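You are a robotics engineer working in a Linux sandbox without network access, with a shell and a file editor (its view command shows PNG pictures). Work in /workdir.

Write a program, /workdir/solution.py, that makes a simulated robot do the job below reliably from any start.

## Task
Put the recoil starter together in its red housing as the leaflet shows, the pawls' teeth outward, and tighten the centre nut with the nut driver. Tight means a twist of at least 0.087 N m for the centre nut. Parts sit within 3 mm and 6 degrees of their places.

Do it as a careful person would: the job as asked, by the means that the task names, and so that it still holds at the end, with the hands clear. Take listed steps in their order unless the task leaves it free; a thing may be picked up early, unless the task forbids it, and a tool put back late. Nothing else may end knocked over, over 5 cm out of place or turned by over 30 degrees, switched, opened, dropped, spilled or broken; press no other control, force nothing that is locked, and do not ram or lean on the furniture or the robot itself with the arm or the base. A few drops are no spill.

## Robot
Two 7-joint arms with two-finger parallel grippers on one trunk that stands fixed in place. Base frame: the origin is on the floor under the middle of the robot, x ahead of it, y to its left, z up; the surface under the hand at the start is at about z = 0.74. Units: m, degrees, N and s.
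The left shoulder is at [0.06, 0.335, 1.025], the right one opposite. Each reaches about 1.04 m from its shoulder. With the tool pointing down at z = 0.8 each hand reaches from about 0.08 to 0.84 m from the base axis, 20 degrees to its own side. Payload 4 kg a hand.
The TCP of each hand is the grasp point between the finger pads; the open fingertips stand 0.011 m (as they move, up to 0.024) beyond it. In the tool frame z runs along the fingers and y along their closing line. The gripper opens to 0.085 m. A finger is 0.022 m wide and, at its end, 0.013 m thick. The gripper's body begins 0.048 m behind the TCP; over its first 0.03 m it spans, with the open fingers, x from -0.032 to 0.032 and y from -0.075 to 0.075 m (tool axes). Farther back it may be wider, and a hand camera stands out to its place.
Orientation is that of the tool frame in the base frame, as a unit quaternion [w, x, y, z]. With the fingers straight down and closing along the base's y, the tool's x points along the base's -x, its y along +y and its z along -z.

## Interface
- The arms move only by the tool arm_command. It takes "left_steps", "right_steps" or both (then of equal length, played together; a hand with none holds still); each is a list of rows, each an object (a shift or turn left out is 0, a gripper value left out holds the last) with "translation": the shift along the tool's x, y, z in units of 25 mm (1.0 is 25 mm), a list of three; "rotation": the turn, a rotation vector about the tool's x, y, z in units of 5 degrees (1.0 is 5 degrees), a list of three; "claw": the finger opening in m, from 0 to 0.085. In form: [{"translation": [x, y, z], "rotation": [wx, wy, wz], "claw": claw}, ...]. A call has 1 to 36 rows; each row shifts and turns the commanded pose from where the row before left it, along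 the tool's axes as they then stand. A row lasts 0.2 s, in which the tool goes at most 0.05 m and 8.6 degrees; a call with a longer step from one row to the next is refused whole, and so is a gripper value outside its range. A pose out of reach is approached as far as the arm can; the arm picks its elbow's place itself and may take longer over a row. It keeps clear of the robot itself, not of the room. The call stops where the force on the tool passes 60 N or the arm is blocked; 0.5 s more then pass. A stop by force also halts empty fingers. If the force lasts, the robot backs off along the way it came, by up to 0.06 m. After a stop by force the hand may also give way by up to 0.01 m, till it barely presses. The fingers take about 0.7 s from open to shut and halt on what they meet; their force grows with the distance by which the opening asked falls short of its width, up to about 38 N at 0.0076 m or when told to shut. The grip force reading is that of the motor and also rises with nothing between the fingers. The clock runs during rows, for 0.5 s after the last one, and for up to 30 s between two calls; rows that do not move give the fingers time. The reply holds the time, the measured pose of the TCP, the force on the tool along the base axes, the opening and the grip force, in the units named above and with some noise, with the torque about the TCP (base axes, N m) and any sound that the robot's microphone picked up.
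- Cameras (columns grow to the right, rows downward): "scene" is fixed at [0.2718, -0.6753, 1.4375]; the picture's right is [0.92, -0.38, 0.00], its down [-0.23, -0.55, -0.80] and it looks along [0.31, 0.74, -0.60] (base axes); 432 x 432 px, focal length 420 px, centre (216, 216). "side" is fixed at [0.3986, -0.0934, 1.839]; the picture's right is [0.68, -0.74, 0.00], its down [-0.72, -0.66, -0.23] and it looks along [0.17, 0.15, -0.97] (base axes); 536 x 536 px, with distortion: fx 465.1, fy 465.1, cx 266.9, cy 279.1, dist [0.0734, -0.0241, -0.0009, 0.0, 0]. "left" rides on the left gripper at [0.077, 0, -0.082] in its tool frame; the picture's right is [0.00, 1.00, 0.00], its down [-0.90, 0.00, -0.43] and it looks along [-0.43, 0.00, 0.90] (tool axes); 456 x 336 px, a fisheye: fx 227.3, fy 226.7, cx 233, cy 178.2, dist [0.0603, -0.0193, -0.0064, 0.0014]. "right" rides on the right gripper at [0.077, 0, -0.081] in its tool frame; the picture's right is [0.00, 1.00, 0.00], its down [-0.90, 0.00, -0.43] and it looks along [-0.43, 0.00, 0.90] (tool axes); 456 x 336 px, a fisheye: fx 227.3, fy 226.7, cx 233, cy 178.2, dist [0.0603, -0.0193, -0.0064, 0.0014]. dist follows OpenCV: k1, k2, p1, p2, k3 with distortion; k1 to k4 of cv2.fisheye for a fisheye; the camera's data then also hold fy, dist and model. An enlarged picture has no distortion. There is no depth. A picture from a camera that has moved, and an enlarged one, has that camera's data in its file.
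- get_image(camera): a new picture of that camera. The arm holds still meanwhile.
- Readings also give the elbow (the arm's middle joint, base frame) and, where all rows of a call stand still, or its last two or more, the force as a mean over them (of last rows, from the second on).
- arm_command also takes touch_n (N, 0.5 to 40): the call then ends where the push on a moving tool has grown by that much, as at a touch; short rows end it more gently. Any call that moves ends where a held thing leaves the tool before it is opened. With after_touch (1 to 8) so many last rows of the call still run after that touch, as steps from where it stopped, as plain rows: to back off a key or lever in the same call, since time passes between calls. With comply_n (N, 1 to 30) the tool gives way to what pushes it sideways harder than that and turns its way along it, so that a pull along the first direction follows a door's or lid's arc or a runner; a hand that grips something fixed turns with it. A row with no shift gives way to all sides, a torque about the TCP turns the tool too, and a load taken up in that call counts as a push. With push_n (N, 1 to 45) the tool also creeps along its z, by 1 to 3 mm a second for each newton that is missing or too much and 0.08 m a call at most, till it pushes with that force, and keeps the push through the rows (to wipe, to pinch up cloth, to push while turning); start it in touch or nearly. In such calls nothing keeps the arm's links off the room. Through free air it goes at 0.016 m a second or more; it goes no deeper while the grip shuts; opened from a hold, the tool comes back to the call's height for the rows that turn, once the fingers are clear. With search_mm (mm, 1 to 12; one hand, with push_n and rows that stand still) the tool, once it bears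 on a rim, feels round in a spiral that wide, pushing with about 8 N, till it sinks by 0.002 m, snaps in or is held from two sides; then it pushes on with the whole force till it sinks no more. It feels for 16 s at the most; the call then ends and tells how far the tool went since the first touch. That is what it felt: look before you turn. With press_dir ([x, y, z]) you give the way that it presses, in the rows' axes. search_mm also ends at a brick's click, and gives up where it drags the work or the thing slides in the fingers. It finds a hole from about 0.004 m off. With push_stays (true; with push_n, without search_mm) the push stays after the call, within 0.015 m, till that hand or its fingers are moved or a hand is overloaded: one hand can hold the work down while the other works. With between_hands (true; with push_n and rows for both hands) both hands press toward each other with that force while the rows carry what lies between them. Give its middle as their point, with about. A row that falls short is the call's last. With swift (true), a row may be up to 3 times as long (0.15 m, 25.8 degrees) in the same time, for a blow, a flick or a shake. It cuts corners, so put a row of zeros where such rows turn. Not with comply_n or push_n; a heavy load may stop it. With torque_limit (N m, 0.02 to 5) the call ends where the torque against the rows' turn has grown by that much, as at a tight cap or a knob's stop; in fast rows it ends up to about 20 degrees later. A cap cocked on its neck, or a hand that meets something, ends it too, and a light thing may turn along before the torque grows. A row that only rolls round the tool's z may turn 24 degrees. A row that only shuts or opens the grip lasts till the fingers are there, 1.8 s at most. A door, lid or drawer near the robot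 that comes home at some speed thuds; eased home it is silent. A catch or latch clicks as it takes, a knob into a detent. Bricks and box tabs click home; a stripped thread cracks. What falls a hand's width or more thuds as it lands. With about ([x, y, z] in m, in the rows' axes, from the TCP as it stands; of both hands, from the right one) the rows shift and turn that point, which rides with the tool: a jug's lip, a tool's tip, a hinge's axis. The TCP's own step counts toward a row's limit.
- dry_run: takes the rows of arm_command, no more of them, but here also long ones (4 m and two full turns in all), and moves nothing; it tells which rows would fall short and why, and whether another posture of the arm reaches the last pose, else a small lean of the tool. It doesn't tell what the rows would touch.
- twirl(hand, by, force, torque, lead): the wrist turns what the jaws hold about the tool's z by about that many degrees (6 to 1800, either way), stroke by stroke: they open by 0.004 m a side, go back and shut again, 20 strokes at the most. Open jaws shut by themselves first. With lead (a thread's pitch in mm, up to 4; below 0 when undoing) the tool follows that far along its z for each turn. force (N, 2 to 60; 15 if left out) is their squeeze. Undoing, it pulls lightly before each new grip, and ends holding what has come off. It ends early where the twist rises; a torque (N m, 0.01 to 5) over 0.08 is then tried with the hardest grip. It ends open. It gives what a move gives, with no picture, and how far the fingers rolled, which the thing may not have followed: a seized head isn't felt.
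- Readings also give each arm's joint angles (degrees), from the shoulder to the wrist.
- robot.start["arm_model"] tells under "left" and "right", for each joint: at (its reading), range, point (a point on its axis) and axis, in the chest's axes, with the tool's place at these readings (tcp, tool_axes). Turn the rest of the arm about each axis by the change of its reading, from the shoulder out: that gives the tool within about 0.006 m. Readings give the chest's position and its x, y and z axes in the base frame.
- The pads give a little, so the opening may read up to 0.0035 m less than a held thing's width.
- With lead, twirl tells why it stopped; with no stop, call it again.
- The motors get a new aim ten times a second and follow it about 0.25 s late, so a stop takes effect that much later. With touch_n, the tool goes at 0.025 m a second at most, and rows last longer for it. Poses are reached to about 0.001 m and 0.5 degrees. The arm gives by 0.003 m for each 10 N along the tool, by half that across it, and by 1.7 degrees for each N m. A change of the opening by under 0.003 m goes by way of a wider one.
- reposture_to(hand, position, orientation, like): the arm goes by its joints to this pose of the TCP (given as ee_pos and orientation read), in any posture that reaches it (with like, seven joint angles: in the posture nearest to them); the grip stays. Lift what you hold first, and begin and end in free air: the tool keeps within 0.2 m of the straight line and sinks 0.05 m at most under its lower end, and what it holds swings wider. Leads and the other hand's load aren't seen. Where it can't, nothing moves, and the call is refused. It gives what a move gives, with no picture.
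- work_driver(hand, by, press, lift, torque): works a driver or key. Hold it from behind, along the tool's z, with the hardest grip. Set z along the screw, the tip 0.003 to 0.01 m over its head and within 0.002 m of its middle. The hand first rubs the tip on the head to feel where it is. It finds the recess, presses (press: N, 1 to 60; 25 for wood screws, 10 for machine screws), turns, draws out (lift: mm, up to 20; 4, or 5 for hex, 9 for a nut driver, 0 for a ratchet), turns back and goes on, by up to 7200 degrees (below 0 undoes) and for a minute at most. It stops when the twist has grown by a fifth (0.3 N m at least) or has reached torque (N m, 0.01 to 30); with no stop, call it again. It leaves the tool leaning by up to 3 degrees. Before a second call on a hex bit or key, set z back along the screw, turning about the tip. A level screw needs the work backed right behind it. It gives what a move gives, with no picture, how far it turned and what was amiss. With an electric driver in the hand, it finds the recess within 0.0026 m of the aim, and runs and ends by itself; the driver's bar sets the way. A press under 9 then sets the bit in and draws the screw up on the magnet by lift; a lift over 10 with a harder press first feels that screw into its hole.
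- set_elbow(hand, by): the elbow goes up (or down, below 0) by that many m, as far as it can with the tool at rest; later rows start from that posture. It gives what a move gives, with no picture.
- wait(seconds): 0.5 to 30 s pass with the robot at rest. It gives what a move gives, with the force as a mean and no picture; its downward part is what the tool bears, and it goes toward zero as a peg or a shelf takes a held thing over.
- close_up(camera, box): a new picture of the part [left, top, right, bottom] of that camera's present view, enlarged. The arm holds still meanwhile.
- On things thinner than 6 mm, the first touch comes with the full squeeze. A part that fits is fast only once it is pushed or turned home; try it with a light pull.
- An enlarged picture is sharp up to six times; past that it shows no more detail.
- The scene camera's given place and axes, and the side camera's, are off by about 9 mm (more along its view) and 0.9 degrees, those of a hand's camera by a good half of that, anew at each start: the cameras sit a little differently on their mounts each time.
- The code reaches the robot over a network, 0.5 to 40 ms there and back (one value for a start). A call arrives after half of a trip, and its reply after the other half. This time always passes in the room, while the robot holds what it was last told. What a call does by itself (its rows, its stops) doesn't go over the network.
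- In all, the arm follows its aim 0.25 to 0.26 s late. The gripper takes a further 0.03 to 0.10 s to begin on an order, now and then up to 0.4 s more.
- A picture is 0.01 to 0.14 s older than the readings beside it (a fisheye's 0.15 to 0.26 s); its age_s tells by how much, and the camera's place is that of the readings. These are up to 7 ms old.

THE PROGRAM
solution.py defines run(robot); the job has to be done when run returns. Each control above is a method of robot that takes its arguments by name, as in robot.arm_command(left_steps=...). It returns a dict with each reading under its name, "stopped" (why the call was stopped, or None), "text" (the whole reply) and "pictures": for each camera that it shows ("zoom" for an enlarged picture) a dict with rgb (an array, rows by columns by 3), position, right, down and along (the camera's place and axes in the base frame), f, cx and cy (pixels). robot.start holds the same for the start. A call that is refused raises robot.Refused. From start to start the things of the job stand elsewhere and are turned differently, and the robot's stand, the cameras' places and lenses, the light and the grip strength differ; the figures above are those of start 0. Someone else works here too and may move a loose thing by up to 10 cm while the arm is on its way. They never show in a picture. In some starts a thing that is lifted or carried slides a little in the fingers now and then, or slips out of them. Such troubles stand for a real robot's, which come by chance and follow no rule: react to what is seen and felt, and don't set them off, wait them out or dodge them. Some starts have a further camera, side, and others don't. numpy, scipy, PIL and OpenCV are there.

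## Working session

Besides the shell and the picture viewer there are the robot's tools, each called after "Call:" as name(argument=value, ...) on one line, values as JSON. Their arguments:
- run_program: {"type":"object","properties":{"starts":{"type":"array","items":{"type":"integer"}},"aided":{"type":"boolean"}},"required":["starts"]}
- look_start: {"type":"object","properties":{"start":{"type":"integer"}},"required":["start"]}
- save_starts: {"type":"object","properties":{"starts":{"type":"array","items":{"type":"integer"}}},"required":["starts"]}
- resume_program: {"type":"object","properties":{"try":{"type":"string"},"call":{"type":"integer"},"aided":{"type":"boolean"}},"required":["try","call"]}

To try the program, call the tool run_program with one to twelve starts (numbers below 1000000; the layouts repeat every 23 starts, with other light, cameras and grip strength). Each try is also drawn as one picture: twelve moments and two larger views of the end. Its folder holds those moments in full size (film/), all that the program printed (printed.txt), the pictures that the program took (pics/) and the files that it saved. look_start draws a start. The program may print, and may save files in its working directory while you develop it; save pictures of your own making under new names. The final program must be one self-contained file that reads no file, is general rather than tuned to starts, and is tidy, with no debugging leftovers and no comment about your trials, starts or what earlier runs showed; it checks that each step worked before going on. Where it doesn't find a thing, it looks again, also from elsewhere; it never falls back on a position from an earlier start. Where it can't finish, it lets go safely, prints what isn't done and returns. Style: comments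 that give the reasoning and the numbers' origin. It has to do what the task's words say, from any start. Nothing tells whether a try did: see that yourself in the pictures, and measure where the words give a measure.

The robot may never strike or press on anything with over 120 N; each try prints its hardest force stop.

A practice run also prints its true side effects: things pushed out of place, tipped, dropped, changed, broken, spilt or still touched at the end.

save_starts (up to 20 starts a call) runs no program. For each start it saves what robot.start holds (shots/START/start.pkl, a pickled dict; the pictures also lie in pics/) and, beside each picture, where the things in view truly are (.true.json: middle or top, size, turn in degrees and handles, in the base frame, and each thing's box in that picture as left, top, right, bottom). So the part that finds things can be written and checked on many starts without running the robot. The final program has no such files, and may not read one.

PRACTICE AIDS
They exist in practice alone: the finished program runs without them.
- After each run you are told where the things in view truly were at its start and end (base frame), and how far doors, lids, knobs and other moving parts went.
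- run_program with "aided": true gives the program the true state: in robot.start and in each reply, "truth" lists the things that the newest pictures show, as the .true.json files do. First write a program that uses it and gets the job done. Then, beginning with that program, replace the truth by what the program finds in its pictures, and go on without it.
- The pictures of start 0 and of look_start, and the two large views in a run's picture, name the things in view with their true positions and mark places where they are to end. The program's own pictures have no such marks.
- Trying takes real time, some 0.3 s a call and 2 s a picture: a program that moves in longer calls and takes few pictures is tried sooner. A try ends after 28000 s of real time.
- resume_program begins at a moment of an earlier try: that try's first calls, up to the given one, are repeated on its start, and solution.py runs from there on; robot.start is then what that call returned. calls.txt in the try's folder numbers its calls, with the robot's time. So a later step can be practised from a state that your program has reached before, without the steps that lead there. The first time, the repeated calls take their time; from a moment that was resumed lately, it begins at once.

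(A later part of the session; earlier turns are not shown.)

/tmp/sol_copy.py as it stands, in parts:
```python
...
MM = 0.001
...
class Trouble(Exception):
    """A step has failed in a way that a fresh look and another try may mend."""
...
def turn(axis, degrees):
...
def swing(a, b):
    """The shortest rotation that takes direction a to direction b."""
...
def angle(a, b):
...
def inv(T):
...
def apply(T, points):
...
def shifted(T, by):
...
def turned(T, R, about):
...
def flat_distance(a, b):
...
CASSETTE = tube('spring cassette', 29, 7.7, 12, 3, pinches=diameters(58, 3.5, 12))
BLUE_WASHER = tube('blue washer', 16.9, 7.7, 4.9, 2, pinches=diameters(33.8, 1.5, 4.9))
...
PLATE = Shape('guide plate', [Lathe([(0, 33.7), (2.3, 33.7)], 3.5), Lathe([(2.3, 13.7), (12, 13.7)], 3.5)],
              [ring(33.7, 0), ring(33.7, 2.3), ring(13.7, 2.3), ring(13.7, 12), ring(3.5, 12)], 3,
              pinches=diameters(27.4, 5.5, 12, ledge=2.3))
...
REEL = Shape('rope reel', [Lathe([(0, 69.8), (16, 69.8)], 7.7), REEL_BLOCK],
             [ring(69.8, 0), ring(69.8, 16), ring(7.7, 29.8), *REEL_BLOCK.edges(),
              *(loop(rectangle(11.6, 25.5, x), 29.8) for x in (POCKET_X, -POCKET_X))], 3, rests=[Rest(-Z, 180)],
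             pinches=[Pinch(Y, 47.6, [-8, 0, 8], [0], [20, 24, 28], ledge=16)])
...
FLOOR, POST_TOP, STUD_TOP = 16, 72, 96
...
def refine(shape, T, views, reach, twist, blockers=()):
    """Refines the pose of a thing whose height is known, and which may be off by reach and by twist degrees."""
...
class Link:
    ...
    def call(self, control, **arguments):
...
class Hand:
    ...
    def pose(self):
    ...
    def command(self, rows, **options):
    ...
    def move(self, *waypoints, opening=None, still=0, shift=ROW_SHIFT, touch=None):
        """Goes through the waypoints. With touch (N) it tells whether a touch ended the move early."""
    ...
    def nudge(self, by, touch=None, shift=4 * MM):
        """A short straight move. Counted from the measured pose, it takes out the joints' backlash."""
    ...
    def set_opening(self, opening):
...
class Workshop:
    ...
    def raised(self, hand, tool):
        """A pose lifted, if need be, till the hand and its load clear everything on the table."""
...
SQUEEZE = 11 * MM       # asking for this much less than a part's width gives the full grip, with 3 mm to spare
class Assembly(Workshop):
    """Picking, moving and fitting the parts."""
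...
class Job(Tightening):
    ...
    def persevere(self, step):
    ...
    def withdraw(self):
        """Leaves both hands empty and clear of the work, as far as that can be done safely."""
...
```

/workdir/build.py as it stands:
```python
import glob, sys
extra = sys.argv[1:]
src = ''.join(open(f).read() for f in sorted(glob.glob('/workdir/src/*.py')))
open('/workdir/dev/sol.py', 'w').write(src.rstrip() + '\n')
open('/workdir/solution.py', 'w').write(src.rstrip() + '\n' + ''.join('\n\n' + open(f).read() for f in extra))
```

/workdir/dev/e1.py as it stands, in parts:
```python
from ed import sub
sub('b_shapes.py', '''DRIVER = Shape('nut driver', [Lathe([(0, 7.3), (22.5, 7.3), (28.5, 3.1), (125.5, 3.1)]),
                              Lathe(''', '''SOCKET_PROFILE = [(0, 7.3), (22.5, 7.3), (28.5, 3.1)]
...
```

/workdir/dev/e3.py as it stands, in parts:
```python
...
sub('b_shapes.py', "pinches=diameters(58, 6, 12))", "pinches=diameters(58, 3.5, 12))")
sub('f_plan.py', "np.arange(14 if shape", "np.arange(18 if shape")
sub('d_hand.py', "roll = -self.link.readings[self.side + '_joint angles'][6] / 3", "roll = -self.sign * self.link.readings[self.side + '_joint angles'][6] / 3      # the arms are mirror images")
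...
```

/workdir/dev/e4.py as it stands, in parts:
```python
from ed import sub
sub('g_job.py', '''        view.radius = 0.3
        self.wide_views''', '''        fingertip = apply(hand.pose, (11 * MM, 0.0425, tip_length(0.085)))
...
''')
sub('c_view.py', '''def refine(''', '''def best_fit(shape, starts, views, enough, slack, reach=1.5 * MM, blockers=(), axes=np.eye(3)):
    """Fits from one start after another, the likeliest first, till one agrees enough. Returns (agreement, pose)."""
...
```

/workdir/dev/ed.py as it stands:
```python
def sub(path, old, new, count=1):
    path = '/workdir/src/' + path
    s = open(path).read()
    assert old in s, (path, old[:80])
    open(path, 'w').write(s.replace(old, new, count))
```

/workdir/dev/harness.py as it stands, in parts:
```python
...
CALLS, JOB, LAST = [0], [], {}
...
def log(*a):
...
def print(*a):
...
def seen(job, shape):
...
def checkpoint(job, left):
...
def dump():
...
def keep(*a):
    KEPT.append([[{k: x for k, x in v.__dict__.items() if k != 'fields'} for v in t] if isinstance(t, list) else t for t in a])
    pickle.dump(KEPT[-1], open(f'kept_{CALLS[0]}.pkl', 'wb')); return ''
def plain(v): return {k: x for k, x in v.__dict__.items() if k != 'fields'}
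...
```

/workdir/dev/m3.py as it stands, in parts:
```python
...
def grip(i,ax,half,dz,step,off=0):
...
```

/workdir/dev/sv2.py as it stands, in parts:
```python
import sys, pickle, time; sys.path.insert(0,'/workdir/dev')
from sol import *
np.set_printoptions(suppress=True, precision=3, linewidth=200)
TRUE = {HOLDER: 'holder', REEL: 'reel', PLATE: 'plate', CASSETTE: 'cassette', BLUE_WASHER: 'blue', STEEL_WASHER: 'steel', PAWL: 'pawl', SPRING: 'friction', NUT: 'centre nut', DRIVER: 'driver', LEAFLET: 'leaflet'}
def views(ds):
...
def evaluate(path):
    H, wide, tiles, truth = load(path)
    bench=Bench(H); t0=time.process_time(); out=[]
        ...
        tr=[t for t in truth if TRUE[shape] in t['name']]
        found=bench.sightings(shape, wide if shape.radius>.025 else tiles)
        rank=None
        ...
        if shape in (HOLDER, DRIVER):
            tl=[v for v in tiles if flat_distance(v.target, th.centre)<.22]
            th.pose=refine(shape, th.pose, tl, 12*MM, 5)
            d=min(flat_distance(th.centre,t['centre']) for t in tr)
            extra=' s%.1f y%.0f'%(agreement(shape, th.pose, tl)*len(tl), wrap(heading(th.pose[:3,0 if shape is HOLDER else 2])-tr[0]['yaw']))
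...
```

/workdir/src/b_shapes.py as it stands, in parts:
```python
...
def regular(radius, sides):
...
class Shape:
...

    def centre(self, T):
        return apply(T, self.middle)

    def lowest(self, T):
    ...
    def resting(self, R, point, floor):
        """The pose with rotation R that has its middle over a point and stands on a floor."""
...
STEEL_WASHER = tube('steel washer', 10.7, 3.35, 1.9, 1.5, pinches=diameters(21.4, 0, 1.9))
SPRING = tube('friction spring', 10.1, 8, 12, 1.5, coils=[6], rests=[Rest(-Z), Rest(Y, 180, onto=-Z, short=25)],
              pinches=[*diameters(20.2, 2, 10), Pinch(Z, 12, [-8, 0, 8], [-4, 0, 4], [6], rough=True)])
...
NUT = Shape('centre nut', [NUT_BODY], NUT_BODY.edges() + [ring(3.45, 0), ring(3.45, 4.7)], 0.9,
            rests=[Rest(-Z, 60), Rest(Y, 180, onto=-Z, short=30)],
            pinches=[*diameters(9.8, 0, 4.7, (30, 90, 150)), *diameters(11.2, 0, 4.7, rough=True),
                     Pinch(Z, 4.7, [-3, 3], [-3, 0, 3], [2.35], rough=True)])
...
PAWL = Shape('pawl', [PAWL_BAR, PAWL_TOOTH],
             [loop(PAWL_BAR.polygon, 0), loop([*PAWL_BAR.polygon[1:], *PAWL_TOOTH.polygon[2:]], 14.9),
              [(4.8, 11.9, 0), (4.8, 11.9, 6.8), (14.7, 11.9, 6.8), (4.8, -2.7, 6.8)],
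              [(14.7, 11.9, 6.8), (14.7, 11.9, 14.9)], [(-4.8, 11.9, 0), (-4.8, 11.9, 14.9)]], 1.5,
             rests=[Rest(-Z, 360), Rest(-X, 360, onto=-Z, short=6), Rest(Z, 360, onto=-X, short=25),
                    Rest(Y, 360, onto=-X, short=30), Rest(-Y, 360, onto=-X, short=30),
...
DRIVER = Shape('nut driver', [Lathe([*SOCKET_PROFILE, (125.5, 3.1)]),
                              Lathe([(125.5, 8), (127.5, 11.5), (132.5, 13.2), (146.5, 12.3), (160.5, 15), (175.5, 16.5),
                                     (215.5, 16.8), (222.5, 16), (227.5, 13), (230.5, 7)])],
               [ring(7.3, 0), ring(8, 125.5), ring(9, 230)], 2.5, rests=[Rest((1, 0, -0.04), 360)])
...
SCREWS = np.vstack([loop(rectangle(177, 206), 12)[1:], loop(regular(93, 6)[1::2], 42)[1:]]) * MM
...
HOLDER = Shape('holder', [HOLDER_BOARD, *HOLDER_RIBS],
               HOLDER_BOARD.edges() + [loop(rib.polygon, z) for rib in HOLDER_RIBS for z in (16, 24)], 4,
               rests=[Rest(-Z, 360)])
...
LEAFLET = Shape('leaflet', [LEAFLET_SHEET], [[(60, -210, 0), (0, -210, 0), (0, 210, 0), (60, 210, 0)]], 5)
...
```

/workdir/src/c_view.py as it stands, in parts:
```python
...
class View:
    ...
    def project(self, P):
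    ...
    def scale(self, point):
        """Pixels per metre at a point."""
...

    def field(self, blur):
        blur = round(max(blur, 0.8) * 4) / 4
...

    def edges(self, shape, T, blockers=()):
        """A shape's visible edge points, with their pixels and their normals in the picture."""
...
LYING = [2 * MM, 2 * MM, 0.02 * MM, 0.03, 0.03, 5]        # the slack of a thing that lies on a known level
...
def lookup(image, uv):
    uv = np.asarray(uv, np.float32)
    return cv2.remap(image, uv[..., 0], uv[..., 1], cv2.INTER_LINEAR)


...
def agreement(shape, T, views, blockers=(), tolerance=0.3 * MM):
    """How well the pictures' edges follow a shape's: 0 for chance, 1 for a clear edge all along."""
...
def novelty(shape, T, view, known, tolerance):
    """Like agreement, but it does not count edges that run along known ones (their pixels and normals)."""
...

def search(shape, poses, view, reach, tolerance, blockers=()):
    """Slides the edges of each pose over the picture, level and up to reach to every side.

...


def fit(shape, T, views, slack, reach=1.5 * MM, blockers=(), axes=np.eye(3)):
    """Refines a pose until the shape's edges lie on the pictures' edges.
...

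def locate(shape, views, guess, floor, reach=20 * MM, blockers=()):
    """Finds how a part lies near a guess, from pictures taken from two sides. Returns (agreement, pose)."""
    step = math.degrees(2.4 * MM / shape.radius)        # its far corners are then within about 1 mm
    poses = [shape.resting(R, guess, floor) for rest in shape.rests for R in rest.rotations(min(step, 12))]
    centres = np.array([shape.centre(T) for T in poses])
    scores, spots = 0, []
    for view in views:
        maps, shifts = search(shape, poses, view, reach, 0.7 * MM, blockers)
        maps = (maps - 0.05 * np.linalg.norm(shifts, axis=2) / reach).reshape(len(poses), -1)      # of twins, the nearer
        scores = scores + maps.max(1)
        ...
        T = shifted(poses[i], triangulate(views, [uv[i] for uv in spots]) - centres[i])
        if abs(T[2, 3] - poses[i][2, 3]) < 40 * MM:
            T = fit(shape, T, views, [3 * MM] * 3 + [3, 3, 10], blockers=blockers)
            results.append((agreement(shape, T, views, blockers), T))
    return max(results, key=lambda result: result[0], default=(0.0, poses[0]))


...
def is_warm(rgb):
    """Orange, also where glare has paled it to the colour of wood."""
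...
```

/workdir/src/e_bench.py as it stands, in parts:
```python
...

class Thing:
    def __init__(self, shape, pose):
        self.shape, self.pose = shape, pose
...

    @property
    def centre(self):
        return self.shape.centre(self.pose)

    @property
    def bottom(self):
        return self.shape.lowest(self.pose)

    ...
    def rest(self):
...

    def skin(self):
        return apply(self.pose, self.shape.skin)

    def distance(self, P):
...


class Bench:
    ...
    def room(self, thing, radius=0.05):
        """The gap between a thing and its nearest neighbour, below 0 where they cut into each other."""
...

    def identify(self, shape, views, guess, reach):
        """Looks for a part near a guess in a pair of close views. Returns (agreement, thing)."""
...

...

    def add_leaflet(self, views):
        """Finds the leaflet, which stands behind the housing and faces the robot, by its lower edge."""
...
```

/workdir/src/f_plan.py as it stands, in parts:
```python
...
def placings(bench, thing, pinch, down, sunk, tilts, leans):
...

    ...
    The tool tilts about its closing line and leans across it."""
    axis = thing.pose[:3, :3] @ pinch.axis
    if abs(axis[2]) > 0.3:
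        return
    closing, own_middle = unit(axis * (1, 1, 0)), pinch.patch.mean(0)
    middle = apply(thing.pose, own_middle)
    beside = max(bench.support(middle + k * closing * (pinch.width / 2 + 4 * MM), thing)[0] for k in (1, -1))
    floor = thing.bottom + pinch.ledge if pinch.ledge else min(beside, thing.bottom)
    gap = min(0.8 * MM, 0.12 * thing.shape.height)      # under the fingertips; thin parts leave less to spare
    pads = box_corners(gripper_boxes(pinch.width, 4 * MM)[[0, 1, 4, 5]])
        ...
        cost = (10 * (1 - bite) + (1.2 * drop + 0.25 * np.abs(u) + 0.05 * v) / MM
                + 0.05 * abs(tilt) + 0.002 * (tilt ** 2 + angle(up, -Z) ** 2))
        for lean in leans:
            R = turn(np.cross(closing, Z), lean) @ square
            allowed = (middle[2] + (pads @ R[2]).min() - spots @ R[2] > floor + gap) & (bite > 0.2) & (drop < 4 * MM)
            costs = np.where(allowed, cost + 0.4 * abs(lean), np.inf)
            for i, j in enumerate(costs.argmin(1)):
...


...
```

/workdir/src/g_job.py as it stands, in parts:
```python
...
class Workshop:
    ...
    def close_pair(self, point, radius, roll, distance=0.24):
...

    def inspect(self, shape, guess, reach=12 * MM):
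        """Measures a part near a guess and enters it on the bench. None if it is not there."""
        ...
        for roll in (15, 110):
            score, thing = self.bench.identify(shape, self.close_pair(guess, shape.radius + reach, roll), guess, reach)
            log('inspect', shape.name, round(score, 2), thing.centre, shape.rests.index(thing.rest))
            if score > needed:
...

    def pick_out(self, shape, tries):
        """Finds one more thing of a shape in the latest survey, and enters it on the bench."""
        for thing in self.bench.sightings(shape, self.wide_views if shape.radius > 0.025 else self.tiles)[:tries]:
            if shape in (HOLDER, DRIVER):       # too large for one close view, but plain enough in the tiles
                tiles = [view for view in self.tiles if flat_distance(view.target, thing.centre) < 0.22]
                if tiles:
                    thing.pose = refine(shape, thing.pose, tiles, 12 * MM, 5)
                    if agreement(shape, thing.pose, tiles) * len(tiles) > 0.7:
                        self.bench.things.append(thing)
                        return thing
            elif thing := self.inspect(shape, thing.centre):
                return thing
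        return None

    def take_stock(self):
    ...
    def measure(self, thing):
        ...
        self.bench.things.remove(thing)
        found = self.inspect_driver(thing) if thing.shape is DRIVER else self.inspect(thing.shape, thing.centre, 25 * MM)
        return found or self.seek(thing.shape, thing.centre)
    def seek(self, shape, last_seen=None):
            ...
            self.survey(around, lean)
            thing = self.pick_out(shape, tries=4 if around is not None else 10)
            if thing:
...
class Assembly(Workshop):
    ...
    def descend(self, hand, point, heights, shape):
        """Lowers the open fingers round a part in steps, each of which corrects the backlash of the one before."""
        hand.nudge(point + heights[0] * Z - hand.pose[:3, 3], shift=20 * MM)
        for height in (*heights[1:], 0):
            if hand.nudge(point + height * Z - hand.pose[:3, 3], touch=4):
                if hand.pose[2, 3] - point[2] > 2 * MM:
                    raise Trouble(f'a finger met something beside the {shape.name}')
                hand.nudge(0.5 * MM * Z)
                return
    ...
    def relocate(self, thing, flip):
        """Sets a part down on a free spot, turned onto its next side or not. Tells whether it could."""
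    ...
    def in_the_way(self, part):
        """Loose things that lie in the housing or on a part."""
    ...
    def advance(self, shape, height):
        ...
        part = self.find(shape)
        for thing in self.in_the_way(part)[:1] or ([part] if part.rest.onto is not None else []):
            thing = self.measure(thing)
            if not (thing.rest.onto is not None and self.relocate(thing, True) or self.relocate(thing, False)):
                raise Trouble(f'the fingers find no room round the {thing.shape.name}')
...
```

```bash
cd /workdir && cp -r src src_bak_3 && cd dev && python3 - <<'E'
from ed import sub
# ---- colour bonus
sub('c_view.py', '''def search(shape, poses, view, reach, tolerance, blockers=()):''',
'''# What sets the small parts off from table, wood and housing: orange, bright metal and black wire.
TINTS = {PAWL: lambda r, g, b: 2 * np.minimum(r - g, g - b), NUT: lambda r, g, b: b,
         STEEL_WASHER: lambda r, g, b: 0.5 * b, SPRING: lambda r, g, b: -0.4 * r}


def standout(shape, T, view):
    """A bonus of up to 0.3 for a part that has more of its own tint than anything round it."""
    if shape not in TINTS:
        return 0.0
    centre = shape.centre(T)
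    uv = view.project(centre)
    body = view.project(apply(T, shape.skin)) - uv
    around = regular((shape.radius + 2.5 * MM) * view.scale(centre), 24)
    inner, outer = (np.percentile(TINTS[shape](*lookup(view.tones, uv + spots[None])[0].T), 92)
                    for spots in (np.vstack([0.45 * body, 0.85 * body]), around))
    return float(np.clip(inner - outer, -0.3, 0.3))


def search(shape, poses, view, reach, tolerance, blockers=()):''')
sub('c_view.py', '''    def field(self, blur):''', '''    @functools.cached_property
    def tones(self):
        return tones(self.rgb, 0.8)

    def field(self, blur):''')
sub('c_view.py', "return cv2.remap(image, uv[..., 0], uv[..., 1], cv2.INTER_LINEAR)", "return cv2.remap(image, uv[..., 0], uv[..., 1], cv2.INTER_LINEAR)")
# ---- leaning parts
sub('b_shapes.py', '''    def centre(self, T):
        return apply(T, self.middle)
''', '''    def attitudes(self, step, leaning=False):
        """The rotations in which the body may lie flat, or those in which it may lean on something."""
        flat = [R for rest in self.rests for R in rest.rotations(step)]
        if not leaning:
            return flat
        tilts = [(14, 45), (28, 30), (42, 30), (56, 30)] if len(self.rests) == 1 else [(25, 60)]
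        return [turn(turn(Z, a) @ X, tilt) @ R for tilt, apart in tilts for a in range(0, 360, apart) for R in flat]

    def centre(self, T):
        return apply(T, self.middle)
''')
sub('c_view.py', '''def locate(shape, views, guess, floor, reach=20 * MM, blockers=()):
    """Finds how a part lies near a guess, from pictures taken from two sides. Returns (agreement, pose)."""
    step = math.degrees(2.4 * MM / shape.radius)        # its far corners are then within about 1 mm
    poses = [shape.resting(R, guess, floor) for rest in shape.rests for R in rest.rotations(min(step, 12))]
''', '''def locate(shape, views, guess, floor, reach, blockers, leaning=False):
    """Finds how a part lies near a guess, from pictures taken from two sides. Returns (agreement, pose)."""
    tolerance = max(0.7 * MM, 0.05 * shape.radius * leaning)
    step = min(12, math.degrees(3.4 * tolerance / shape.radius))
    poses = [shape.resting(R, guess, floor) for R in shape.attitudes(step, leaning)]
''')
sub('c_view.py', "search(shape, poses, view, reach, 0.7 * MM, blockers)\n        maps = (maps", "search(shape, poses, view, reach, tolerance, blockers)\n        maps = (maps")
sub('c_view.py', '''        if abs(T[2, 3] - poses[i][2, 3]) < 40 * MM:
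            T = fit(shape, T, views, [3 * MM] * 3 + [3, 3, 10], blockers=blockers)
''', '''        if abs(T[2, 3] - poses[i][2, 3]) < 70 * MM:
            tilt = 10 if leaning else 3
            T = fit(shape, T, views, [3 * MM] * 3 + [tilt, tilt, 10], 2.1 * tolerance, blockers)
''')
sub('e_bench.py', '''    def skin(self):
        return apply(self.pose, self.shape.skin)
''', '''    @property
    def tilt(self):
        return angle(self.pose[:3, :3] @ self.rest.down, -Z)

    def skin(self):
        return apply(self.pose, self.shape.skin)
''')
s = open('/workdir/src/e_bench.py').read()
a, b = s.index('    def identify('), s.index('    def add_leaflet(')
s = s[:a] + '''    def identify(self, shape, views, guess, reach, expected):
        """Looks for a part near a guess in a pair of close views. Returns (agreement, thing).

        A part that is expected there may also hang on the post."""
        blockers, floor = self.blockers(guess), self.support(guess)[0]
        score, T = locate(shape, views, guess, floor, reach, blockers)
        thing = self.settle(Thing(shape, T), views, blockers)
        if 0.2 < score < 0.7 or self.room(thing, 0) < -2 * MM:      # it may lean on something
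            other_score, T = locate(shape, views, guess, floor, reach, blockers, leaning=True)
            log('  leaning?', round(score, 2), round(other_score, 2), round(Thing(shape, T).tilt), Thing(shape, T).centre)
            if other_score > max(score + 0.04, 0.6):
                score, thing = other_score, self.settle(Thing(shape, T), views, blockers)
        sound = thing.bottom > self.table - 3 * MM and self.room(thing, 0) > -4 * MM
        return score * (sound and self.is_plausible(thing, expected)), thing

    def settle(self, thing, views, blockers):
        """Two views give the height only to a millimetre or two, so a flat part takes it from what bears it."""
        shape, floor = thing.shape, self.support(thing.centre)[0]
        if thing.tilt < 10 and abs(thing.bottom - floor) < 5 * MM:
            sight = np.mean([view.eye for view in views], axis=0) - thing.centre
            point = thing.centre + sight / sight[2] * (floor - thing.bottom)
            R = swing(thing.pose[:3, :3] @ thing.rest.down, -Z) @ thing.pose[:3, :3]
            flat = Thing(shape, fit(shape, shape.resting(R, point, floor), views, LYING, blockers=blockers))
            if (agreement(shape, flat.pose, views, blockers) > 0.8 * agreement(shape, thing.pose, views, blockers)
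                    and self.room(flat, 0) > -2 * MM):
                return flat
        return thing

    def land(self, shape, T, eye):
        """Slides a sighted pose along the line of sight till its middle is over something that can bear it."""
        centre = shape.centre(T)
        for height in self.table + np.arange(66, -1, -2) * MM:
            point = centre + (eye - centre) / (eye[2] - centre[2]) * (height - shape.lowest(T))
            floor = self.support(point)[0]
            if floor > height - 1.5 * MM:
                return Thing(shape, shape.resting(T[:3, :3], point, min(floor, height + 2 * MM)))

    def is_plausible(self, thing, expected=False):
        """Rules out the leaflet's drawings, the housing's screws, and the hubs and holes of other parts."""
        if thing.centre[0] < self.housing.centre[0] - 0.16:        # the table's edge lies 0.17 before the post
            return False
        if thing.shape is not PAWL and any(flat_distance(thing.centre, screw) < 3.5 * MM
                                           for screw in apply(self.housing.pose, SCREWS)):
            return False
        support = self.support(thing.centre)[1]
        if support is not None and support.shape is LEAFLET:
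            return False
        return expected or all(flat_distance(thing.centre, other.centre) > max(6 * MM, thing.shape.radius / 2)
                               for other in self.things if other.shape not in (HOLDER, DRIVER))

    def sightings(self, shape, views, count, leaning=False):
        """So many things of this shape that the views may show, the likeliest first."""
        found = []
        for merit, T, view in sorted(self.spots(shape, views, leaning), key=lambda spot: -spot[0])[:400]:
            thing = self.land(shape, T, view.eye)
            if (all(flat_distance(thing.centre, other.centre) > shape.radius for other in found)
                    and self.is_plausible(thing) and (leaning or self.room(thing, 0) > -4 * MM)):
                thing.merit = merit
                found.append(thing)
                if len(found) == count:
                    break
        return found

    def spots(self, shape, views, leaning):
        tolerance = float(np.clip(0.06 * shape.radius, 0.8 * MM, 4 * MM))
        step = min(15, math.degrees(3 * tolerance / shape.radius))
        rotations = shape.attitudes(step)
        if leaning and len(shape.rests) == 1 and shape is not DRIVER:
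            rotations += shape.attitudes(2 * step, leaning)
        around = np.round(regular(1.5 * min(shape.radius, 0.04) / tolerance, 32)).astype(int)
        for view in views:
            if shape is PAWL and is_warm(view.rgb).sum() < 50:
                continue
            known = [view.edges(thing.shape, thing.pose)[1:] for thing in self.things]
            known = [np.vstack(part) for part in zip(*known)]
            poses = [shape.resting(R, view.target, self.table + 6 * MM) for R in rotations]
            maps, shifts = search(shape, poses, view, view.radius, tolerance)
            best = maps.max(0)
            peaks = np.argwhere((best >= cv2.dilate(best, np.ones((9, 9), np.uint8))) & (best > 0.3))
            for peak in sorted(peaks, key=lambda peak: -best[tuple(peak)])[:8 if shape.radius > 0.025 else 80]:
                k = maps[:, peak[0], peak[1]].argmax()
                T = shifted(poses[k], shifts[tuple(peak)])
                # Long straight edges fit a shape just as well a little farther on; a real part does not.
                beside = maps[k][tuple(np.clip(peak + around, 0, len(best) - 1).T)].max()
                if shape is not PAWL or is_warm(lookup(view.rgb, view.project(PAWL.centre(T))[None, None]))[0, 0]:
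                    yield novelty(shape, T, view, known, tolerance) + standout(shape, T, view) - 0.4 * max(beside, 0), T, view

''' + s[b:]
open('/workdir/src/e_bench.py', 'w').write(s)
E
grep -n "lookup" ../src/*.py | head -20
```

```text
../src/c_view.py:48:        return lookup(smooth, self.project(P)), P
../src/c_view.py:72:def lookup(image, uv):
../src/c_view.py:104:        scores.append((lookup(field, uv[None, keep])[0] * doubled(normals[keep])).sum(1).mean())
../src/c_view.py:112:    scores = (lookup(view.field(tolerance * scale), uv[None])[0] * doubled(normals)).sum(1)
../src/c_view.py:133:    inner, outer = (np.percentile(TINTS[shape](*lookup(view.tones, uv + spots[None])[0].T), 92)
../src/c_view.py:181:            profile = sum(lookup(image, across + k * sideways) for k in (-1, 0, 1)) / 3
../src/e_bench.py:176:                if shape is not PAWL or is_warm(lookup(view.rgb, view.project(PAWL.centre(T))[None, None]))[0, 0]:
```

```bash
cd /workdir/dev && python3 - <<'E'
from ed import sub
s = open('/workdir/src/e_bench.py').read()
a, b = s.index('    def is_plausible('), s.index('    def spots(')
s = s[:a] + '''    def is_plausible(self, thing, lost):
        """Rules out the leaflet's drawings, the housing's screws, and the hubs and holes of other parts.

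        A lost part may have fallen anywhere, so it may also hang on the post or lie on something small."""
        shape, support = thing.shape, self.support(thing.centre)[1]
        if thing.centre[0] < self.housing.centre[0] - 0.16:        # the table's edge lies 0.17 before the post
            return False
        if shape is not PAWL and any(flat_distance(thing.centre, screw) < 3.5 * MM
                                     for screw in apply(self.housing.pose, SCREWS)):
            return False
        if support and (support.shape is LEAFLET or not lost and (support.shape is DRIVER or support.shape.radius < shape.radius)):
            return False
        return all(flat_distance(thing.centre, other.centre) > max(6 * MM, shape.radius / 2)
                   for other in self.things if other.shape is shape or not (lost or other.shape is HOLDER))

    def sightings(self, shape, views, count, lost):
        """So many things of this shape that the views may show, the likeliest first."""
        found = []
        for merit, T, view in sorted(self.spots(shape, views, lost), key=lambda spot: -spot[0])[:400]:
            thing = self.land(shape, T, view.eye)
            if (all(flat_distance(thing.centre, other.centre) > shape.radius for other in found)
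                    and self.is_plausible(thing, lost) and (lost or self.room(thing, 0) > -4 * MM)):
                thing.merit = merit
                found.append(thing)
                if len(found) == count:
                    break
        return found

''' + s[b:]
open('/workdir/src/e_bench.py', 'w').write(s)
sub('e_bench.py', '''    def identify(self, shape, views, guess, reach, expected):
        """Looks for a part near a guess in a pair of close views. Returns (agreement, thing).

        A part that is expected there may also hang on the post."""
''', '''    def identify(self, shape, views, guess, reach, lost):
        """Looks for a part near a guess in a pair of close views. Returns (agreement, thing)."""
''')
sub('e_bench.py', "if other_score > max(score + 0.04, 0.6):", "if other_score > max(score + 0.04, CLEAR):")
sub('e_bench.py', "return score * (sound and self.is_plausible(thing, expected)), thing", "return score * (sound and self.is_plausible(thing, lost and score > CLEAR)), thing")
sub('e_bench.py', '''class Thing:
''', '''CLEAR = 0.6     # the agreement at which a part is believed even in an odd place or attitude


class Thing:
''')
sub('g_job.py', '''    def inspect(self, shape, guess, reach=12 * MM):''', '''    def inspect(self, shape, guess, reach, lost):''')
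sub('g_job.py', '''            score, thing = self.bench.identify(shape, self.close_pair(guess, shape.radius + reach, roll), guess, reach)
            log('inspect', shape.name, round(score, 2), thing.centre, shape.rests.index(thing.rest))''',
'''            views = self.close_pair(guess, shape.radius + reach, roll)
            score, thing = self.bench.identify(shape, views, guess, reach, lost)
            log('inspect', shape.name, round(score, 2), thing.centre, shape.rests.index(thing.rest), round(thing.tilt), seen(self, shape), keep_look(self, shape, views, guess, reach, lost))''')
sub('g_job.py', '''    def pick_out(self, shape, tries):
        """Finds one more thing of a shape in the latest survey, and enters it on the bench."""
        for thing in self.bench.sightings(shape, self.wide_views if shape.radius > 0.025 else self.tiles)[:tries]:
            if shape in (HOLDER, DRIVER):       # too large for one close view, but plain enough in the tiles
                tiles = [view for view in self.tiles if flat_distance(view.target, thing.centre) < 0.22]
                if tiles:
                    thing.pose = refine(shape, thing.pose, tiles, 12 * MM, 5)
                    if agreement(shape, thing.pose, tiles) * len(tiles) > 0.7:
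                        self.bench.things.append(thing)
                        return thing
            elif thing := self.inspect(shape, thing.centre):
                return thing
        return None
''', '''    def pick_out(self, shape, tries, lost=False):
        """Finds one more thing of a shape in the latest survey, and enters it on the bench."""
        for thing in self.bench.sightings(shape, self.wide_views if shape.radius > 0.025 else self.tiles, tries, lost):
            if shape in (HOLDER, DRIVER):       # too large for one close view, but plain enough in the tiles
                if self.bench.confirm(thing, self.tiles):
                    return thing
            elif thing := self.inspect(shape, thing.centre, (20 if lost else 12) * MM, lost):
                return thing
        return None
''')
sub('e_bench.py', '''    def add_leaflet(self, views):''', '''    def confirm(self, thing, tiles):
        """Enters a large thing if the tiles round it bear it out. The nearly square holder is tried all four ways."""
        shape, tiles = thing.shape, [view for view in tiles if flat_distance(view.target, thing.centre) < 0.22]
        yaws = (0, 90, 180, 270) if shape is HOLDER else (0,)
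        poses = [refine(shape, turned(thing.pose, turn(Z, yaw), thing.centre), tiles, 20 * MM, 5) for yaw in yaws if tiles]
        scores = [agreement(shape, pose, tiles) * len(tiles) for pose in poses]
        log('confirm', shape.name, np.round(scores, 2))
        if max(scores, default=0) < 0.7:
            return False
        thing.pose = poses[int(np.argmax(scores))]
        self.things.append(thing)
        return True

    def add_leaflet(self, views):''')
sub('g_job.py', "self.inspect(thing.shape, thing.centre, 25 * MM)", "self.inspect(thing.shape, thing.centre, 25 * MM, True)")
sub('g_job.py', "thing = self.pick_out(shape, tries=4 if around is not None else 10)", "thing = self.pick_out(shape, 4 if around is not None else 10, lost=True)")
# ---- grips on sloping parts
sub('f_plan.py', '''    axis = thing.pose[:3, :3] @ pinch.axis
    if abs(axis[2]) > 0.3:
        return
''', '''    axis = thing.pose[:3, :3] @ pinch.axis
    if abs(axis[2]) > (0.65 if thing.tilt > LEANING else 0.3):
        return
''')
sub('f_plan.py', '''    floor = thing.bottom + pinch.ledge if pinch.ledge else min(beside, thing.bottom)
''', '''    floor = min(beside, thing.bottom)
    # The hand follows the slope of a leaning part. Else the pads square the part up as they close.
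    slope = swing(closing, axis) if thing.tilt > LEANING else np.eye(3)
''')
sub('f_plan.py', '''                + 0.05 * abs(tilt) + 0.002 * (tilt ** 2 + angle(up, -Z) ** 2))
        for lean in leans:
            R = turn(np.cross(closing, Z), lean) @ square
            allowed = (middle[2] + (pads @ R[2]).min() - spots @ R[2] > floor + gap) & (bite > 0.2) & (drop < 4 * MM)
''', '''                + 0.05 * abs(tilt) + 0.002 * (tilt ** 2 + angle(up, -Z) ** 2) + 0.1 * angle(closing, axis))
        for lean in leans:
            R = turn(np.cross(closing, Z), lean) @ slope @ square
            allowed = ((middle[2] + (pads @ R[2]).min() - spots @ R[2] > floor + gap) & (bite > 0.2)
                       & (drop <= (0 if pinch.ledge else 4 * MM)))
''')
sub('e_bench.py', "attitude\n\n\nclass Thing", "attitude\nLEANING = 8     # degrees by which a part must be tilted to count as leaning on something\n\n\nclass Thing")
sub('e_bench.py', "if thing.tilt < 10 and abs", "if thing.tilt < LEANING and abs")
sub('g_job.py', '''        """Lowers the open fingers round a part in steps, each of which corrects the backlash of the one before."""
        hand.nudge(point + heights[0] * Z - hand.pose[:3, 3], shift=20 * MM)
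        for height in (*heights[1:], 0):
            if hand.nudge(point + height * Z - hand.pose[:3, 3], touch=4):
''', '''        """Lowers the open fingers round a part in steps, each of which corrects the backlash of the one before."""
        closing = hand.aim[:3, 1]
        up = (Z - closing[2] * closing) / (1 - closing[2] ** 2)      # along the pads' faces, if the hand leans
        hand.nudge(point + heights[0] * up - hand.pose[:3, 3], shift=20 * MM)
        for height in (*heights[1:], 0):
            if hand.nudge(point + height * up - hand.pose[:3, 3], touch=4):
''')
sub('g_job.py', '''        for thing in self.in_the_way(part)[:1] or ([part] if part.rest.onto is not None else []):
            thing = self.measure(thing)
            if not (thing.rest.onto is not None and self.relocate(thing, True) or self.relocate(thing, False)):''',
'''        for thing in self.in_the_way(part)[:1] or ([part] if part.rest.onto is not None or part.tilt > LEANING else []):
            thing = self.measure(thing)
            if not (thing.rest.onto is not None and self.relocate(thing, True) or self.relocate(thing, False)):''')
E
cat >> harness.py <<'E'
def keep_look(job, shape, views, guess, reach, lost):
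    pickle.dump(dict(shape=shape.name, views=[plain(v) for v in views], guess=guess, reach=reach, lost=lost, truth=[t for t in LAST.get('truth', []) if TRUE[shape] in t['name']],
                     things=[(t.shape.name, t.pose, t.measured, t.seated) for t in job.bench.things]), open(f'look_{CALLS[0]}.pkl', 'wb')); return ''
E
sed -i "s/if k != 'fields'}/if k not in ('fields', 'tones')}/g" harness.py
python3 - <<'E'
s=open('sv2.py').read()
s=s.replace("found=bench.sightings(shape, wide if shape.radius>.025 else tiles)","found=bench.sightings(shape, wide if shape.radius>.025 else tiles, 12, False)")
s=s.replace("""            tl=[v for v in tiles if flat_distance(v.target, th.centre)<.22]
            th.pose=refine(shape, th.pose, tl, 12*MM, 5)
""","""            ok=bench.confirm(th,tiles); bench.things.remove(th); tl=[v for v in tiles if flat_distance(v.target, th.centre)<.22]
""")
s=s.replace("from sol import *","from sol import *\nimport sol; sol.log=lambda *a: print(*a)")
open('sv2.py','w').write(s)
E
cd .. && python3 build.py dev/harness.py; cd dev; export OMP_NUM_THREADS=1;  (timeout 560 python3 sv2.py ../runs/040_start{24,30,28}/survey.pkl > /tmp/a.txt 2>&1 &) ; timeout 560 python3 sv2.py ../runs/040_start{33,29,31}/survey.pkl > /tmp/b.txt 2>&1; sleep 15; cat /tmp/a.txt /tmp/b.txt
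```

```text
confirm holder [2.68 1.56 2.55 1.54]
confirm nut driver [1.98]
040_start24 leaf(-17,8;1) | holder 0.46/0.27 d1 s2.7 y-1 | reel 0.67/0.06 d2 | plate 0.80/0.53 d1 | cassette 0.80/0.22 d3 | driver 0.56/0.38 d4 s2.0 y179 | blue 0.82/0.44 d0 | steel 1.12/0.81 d1 | pawl 0.97/0.40 d1 | pawl 0.51/0.40 d2 | friction 0.99/0.60 d0 | centre nut 0.79/0.47 d2 cpu 72
confirm holder [1.26 2.18 1.17 2.52]
confirm nut driver [1.29]
040_start30 leaf(-19,-3;-1) | holder 0.38/0.25 d1 s2.5 y0 | reel 0.69/0.00 d3 | plate 0.80/0.56 d2 | cassette 0.83/0.24 d2 | driver 0.59/0.35 d3 s1.3 y179 | blue 0.85/0.39 d0 | steel 1.07/0.68 d1 | pawl 0.98/0.49 d2 | pawl 0.83/0.49 d2 | friction 0.76/0.59 d2 | centre nut 0.76/0.74 d2 cpu 79
confirm holder [4.7  2.3  4.47 1.91]
confirm nut driver [2.45]
040_start28 leaf(-17,-7;1) | holder 0.45/0.30 d0 s4.7 y0 | reel 0.65/0.00 d1 | plate 0.76/0.62 d2 | cassette 0.68/0.39 d1 | driver 0.50/0.39 d3 s2.5 y178 | blue 0.93/0.47 d1 | steel 1.14/0.70 d1 | pawl 0.98/0.44 d1 | pawl 0.86/0.44 d1 | friction 0.92/0.50 d1 | centre nut 0.66/0.36 d1 cpu 69
confirm holder [3.55 1.86 3.13 1.62]
confirm nut driver [2.12]
040_start33 leaf(-19,1;-1) | holder 0.42/0.20 d1 s3.6 y-0 | reel 0.62/0.00 d1 | plate 0.79/0.62 d2 | cassette 0.85/0.20 d1 | driver 0.51/0.41 d3 s2.1 y178 | blue 0.88/0.54 d1 | steel 1.10/0.69 d1 | pawl 0.93/0.35 d0 | pawl 0.74/0.35 d1 | friction 0.96/0.50 d3 | centre nut 0.54/0.40 d2 cpu 75
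confirm holder [2.96 1.41 2.4  1.57]
confirm nut driver [1.84]
040_start29 leaf(-18,4;1) | holder 0.46/0.00 d1 s3.0 y0 | reel 0.62/0.00 d3 | plate 0.80/0.61 d2 | cassette 0.91/0.21 d1 | driver 0.48/0.30 d2 s1.8 y179 | blue 0.88/0.46 d1 | steel 1.09/0.44 d0 | pawl 0.96/0.46 d1 | pawl 0.68/0.46 d2 | friction 0.63/0.50 d1 | centre nut 0.88/0.54 d1 cpu 84
confirm holder [3.11 1.3  2.63 1.57]
confirm nut driver [2.13]
040_start31 leaf(-16,-3;0) | holder 0.33/0.24 d0 s3.1 y-1 | reel 0.66/0.00 d1 | plate 0.79/0.60 d2 | cassette 0.85/0.22 d1 | driver 0.56/0.38 d4 s2.1 y179 | blue 0.86/0.55 d2 | steel 1.21/0.75 d1 | pawl 0.96/0.41 d2 | pawl 0.79/0.41 d2 | friction 0.99/0.50 d1 | centre nut 0.86/0.67 d1 cpu 76
```

```bash
cd /workdir && cat > dev/r14.py <<'E'
import random
RNG = random.Random(); DROPPED = []
_bring = Assembly.bring
def _bring2(self, grip, height):
    hand, shape = grip.hand, grip.thing.shape
    if not grip.fitting or shape in DROPPED or shape not in DROP: return _bring(self, grip, height)
    DROPPED.append(shape)
    tool = shifted(grip.goal, height * Z) @ inv(grip.hold)
    hand.move(self.raised(hand, hand.aim))
    rows = hand.rows([self.raised(hand, tool)]); n = len(rows)
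    length = flat_distance(hand.aim[:3, 3], tool[:3, 3]); d = RNG.uniform(0.02, 0.17)
    k = int(np.clip(round(n * (1 - d / length)) - 1, 0, n - 1))
    rows[k]['claw'] = min(0.085, grip.width + 0.025)
    for i in range(0, n, 36): hand.command(rows[i:i + 36])
    hand.aim = hand.pose; hand.set_opening(max(0, grip.width - SQUEEZE)); self.link.call('get_image', camera=hand.side)
    log('DROP', shape.name, round(d, 3), seen(self, shape))
    raise Trouble('the test dropped it')
Assembly.bring = _bring2
DROP = [CASSETTE, BLUE_WASHER, REEL, PAWL, SPRING, PLATE, STEEL_WASHER, NUT]
def run(robot):
    job = Job(robot); RNG.seed(int(abs(robot.start['left_ee_pos'][0]) * 1e4) + 1)
    steps = list(job.steps())[:10] + [('nut', functools.partial(job.fit_part, NUT, STUD_TOP, 1))]
    try:
        while steps:
            job.persevere(steps[0][1]); steps.pop(0); checkpoint(job, len(steps))
        print('all in')
    except GiveUp as reason:
        print(f'Gave up, as {reason}: {steps[0][0]}')
    job.withdraw()
E
python3 build.py dev/harness.py dev/r14.py
```

```text
(no output)
```

Call:
run_program(starts=[23,10], aided=true)

```text
start 23: the program ran to its end; ended at 1395 s after 749 calls; force stops 0; side effects: none; picture: runs/042_start23/film.png
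truly, at the start (base frame, m): spring cassette middle [0.786, 0.215, 0.746], turned -82.0 degrees; blue thrust washer middle [0.606, -0.195, 0.766], turned -96.0 degrees; rope reel middle [0.55, 0.326, 0.755], turned 129.0 degrees; orange pawl middle [0.548, -0.09, 0.747], turned -138.0 degrees; orange pawl middle [0.467, -0.045, 0.759], turned 25.0 degrees; friction spring middle [0.722, -0.149, 0.746], turned -138.0 degrees; guide plate middle [0.745, -0.275, 0.746], turned -115.0 degrees; steel washer middle [0.599, -0.255, 0.765], turned -96.0 degrees; starter parts holder middle [0.55, -0.25, 0.752], turned -96.0 degrees; nut driver middle [0.726, 0.018, 0.755], turned -102.0 degrees
truly, at the end (base frame, m): spring cassette middle [0.554, 0.05, 0.762], turned -42.0 degrees; blue thrust washer middle [0.555, 0.05, 0.77], turned 16.0 degrees; rope reel middle [0.554, 0.05, 0.788], turned 93.0 degrees; orange pawl middle [0.556, 0.018, 0.805], turned -86.0 degrees; orange pawl middle [0.552, 0.082, 0.805], turned 92.0 degrees; friction spring middle [0.555, 0.05, 0.809], turned 50.0 degrees; guide plate middle [0.704, -0.108, 0.748], turned -109.0 degrees; steel washer middle [0.599, -0.255, 0.765], turned -96.0 degrees; centre nut middle [0.77, -0.126, 0.742], turned -126.0 degrees; starter parts holder middle [0.55, -0.25, 0.752], turned -96.0 degrees
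[103] Trying again, as the test dropped it.
[160] Trying again, as the test dropped it.
[217] Trying again, as the test dropped it.
[304] Trying again, as the test dropped it.
[473] Trying again, as the test dropped it.
[521] Trying again, as the guide plate is no longer where it was.
[551] Trying again, as the test dropped it.
[745] Gave up, as the guide plate is nowhere to be seen: fitting the guide plate

start 10: the program ran to its end; ended at 577 s after 367 calls; force stops 0; side effects: none; picture: runs/042_start10/film.png
truly, at the start (base frame, m): spring cassette middle [0.75, 0.335, 0.746], turned 11.0 degrees; blue thrust washer middle [0.58, -0.16, 0.766], turned -99.0 degrees; rope reel middle [0.532, 0.332, 0.755], turned 56.0 degrees; orange pawl middle [0.596, 0.132, 0.763], turned 136.0 degrees; orange pawl middle [0.686, -0.173, 0.747], turned -14.0 degrees; friction spring middle [0.77, -0.088, 0.746], turned 164.0 degrees; guide plate middle [0.765, -0.22, 0.746], turned 172.0 degrees; steel washer middle [0.571, -0.219, 0.765], turned -99.0 degrees; starter parts holder middle [0.522, -0.211, 0.752], turned -99.0 degrees
truly, at the end (base frame, m): spring cassette middle [0.662, 0.187, 0.756], turned -156.0 degrees; blue thrust washer middle [0.58, -0.16, 0.766], turned -99.0 degrees; rope reel middle [0.532, 0.332, 0.755], turned 56.0 degrees; orange pawl middle [0.625, 0.26, 0.747], turned 119.0 degrees; orange pawl middle [0.686, -0.173, 0.747], turned -14.0 degrees; friction spring middle [0.77, -0.088, 0.746], turned 164.0 degrees; guide plate middle [0.765, -0.22, 0.746], turned 172.0 degrees; steel washer middle [0.571, -0.219, 0.765], turned -99.0 degrees; centre nut middle [0.514, -0.104, 0.745], turned -6.0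 degrees; starter parts holder middle [0.522, -0.211, 0.752], turned -99.0 degrees
[175] Trying again, as the test dropped it.
[363] Gave up, as the spring cassette is nowhere to be seen: fitting the spring cassette
```

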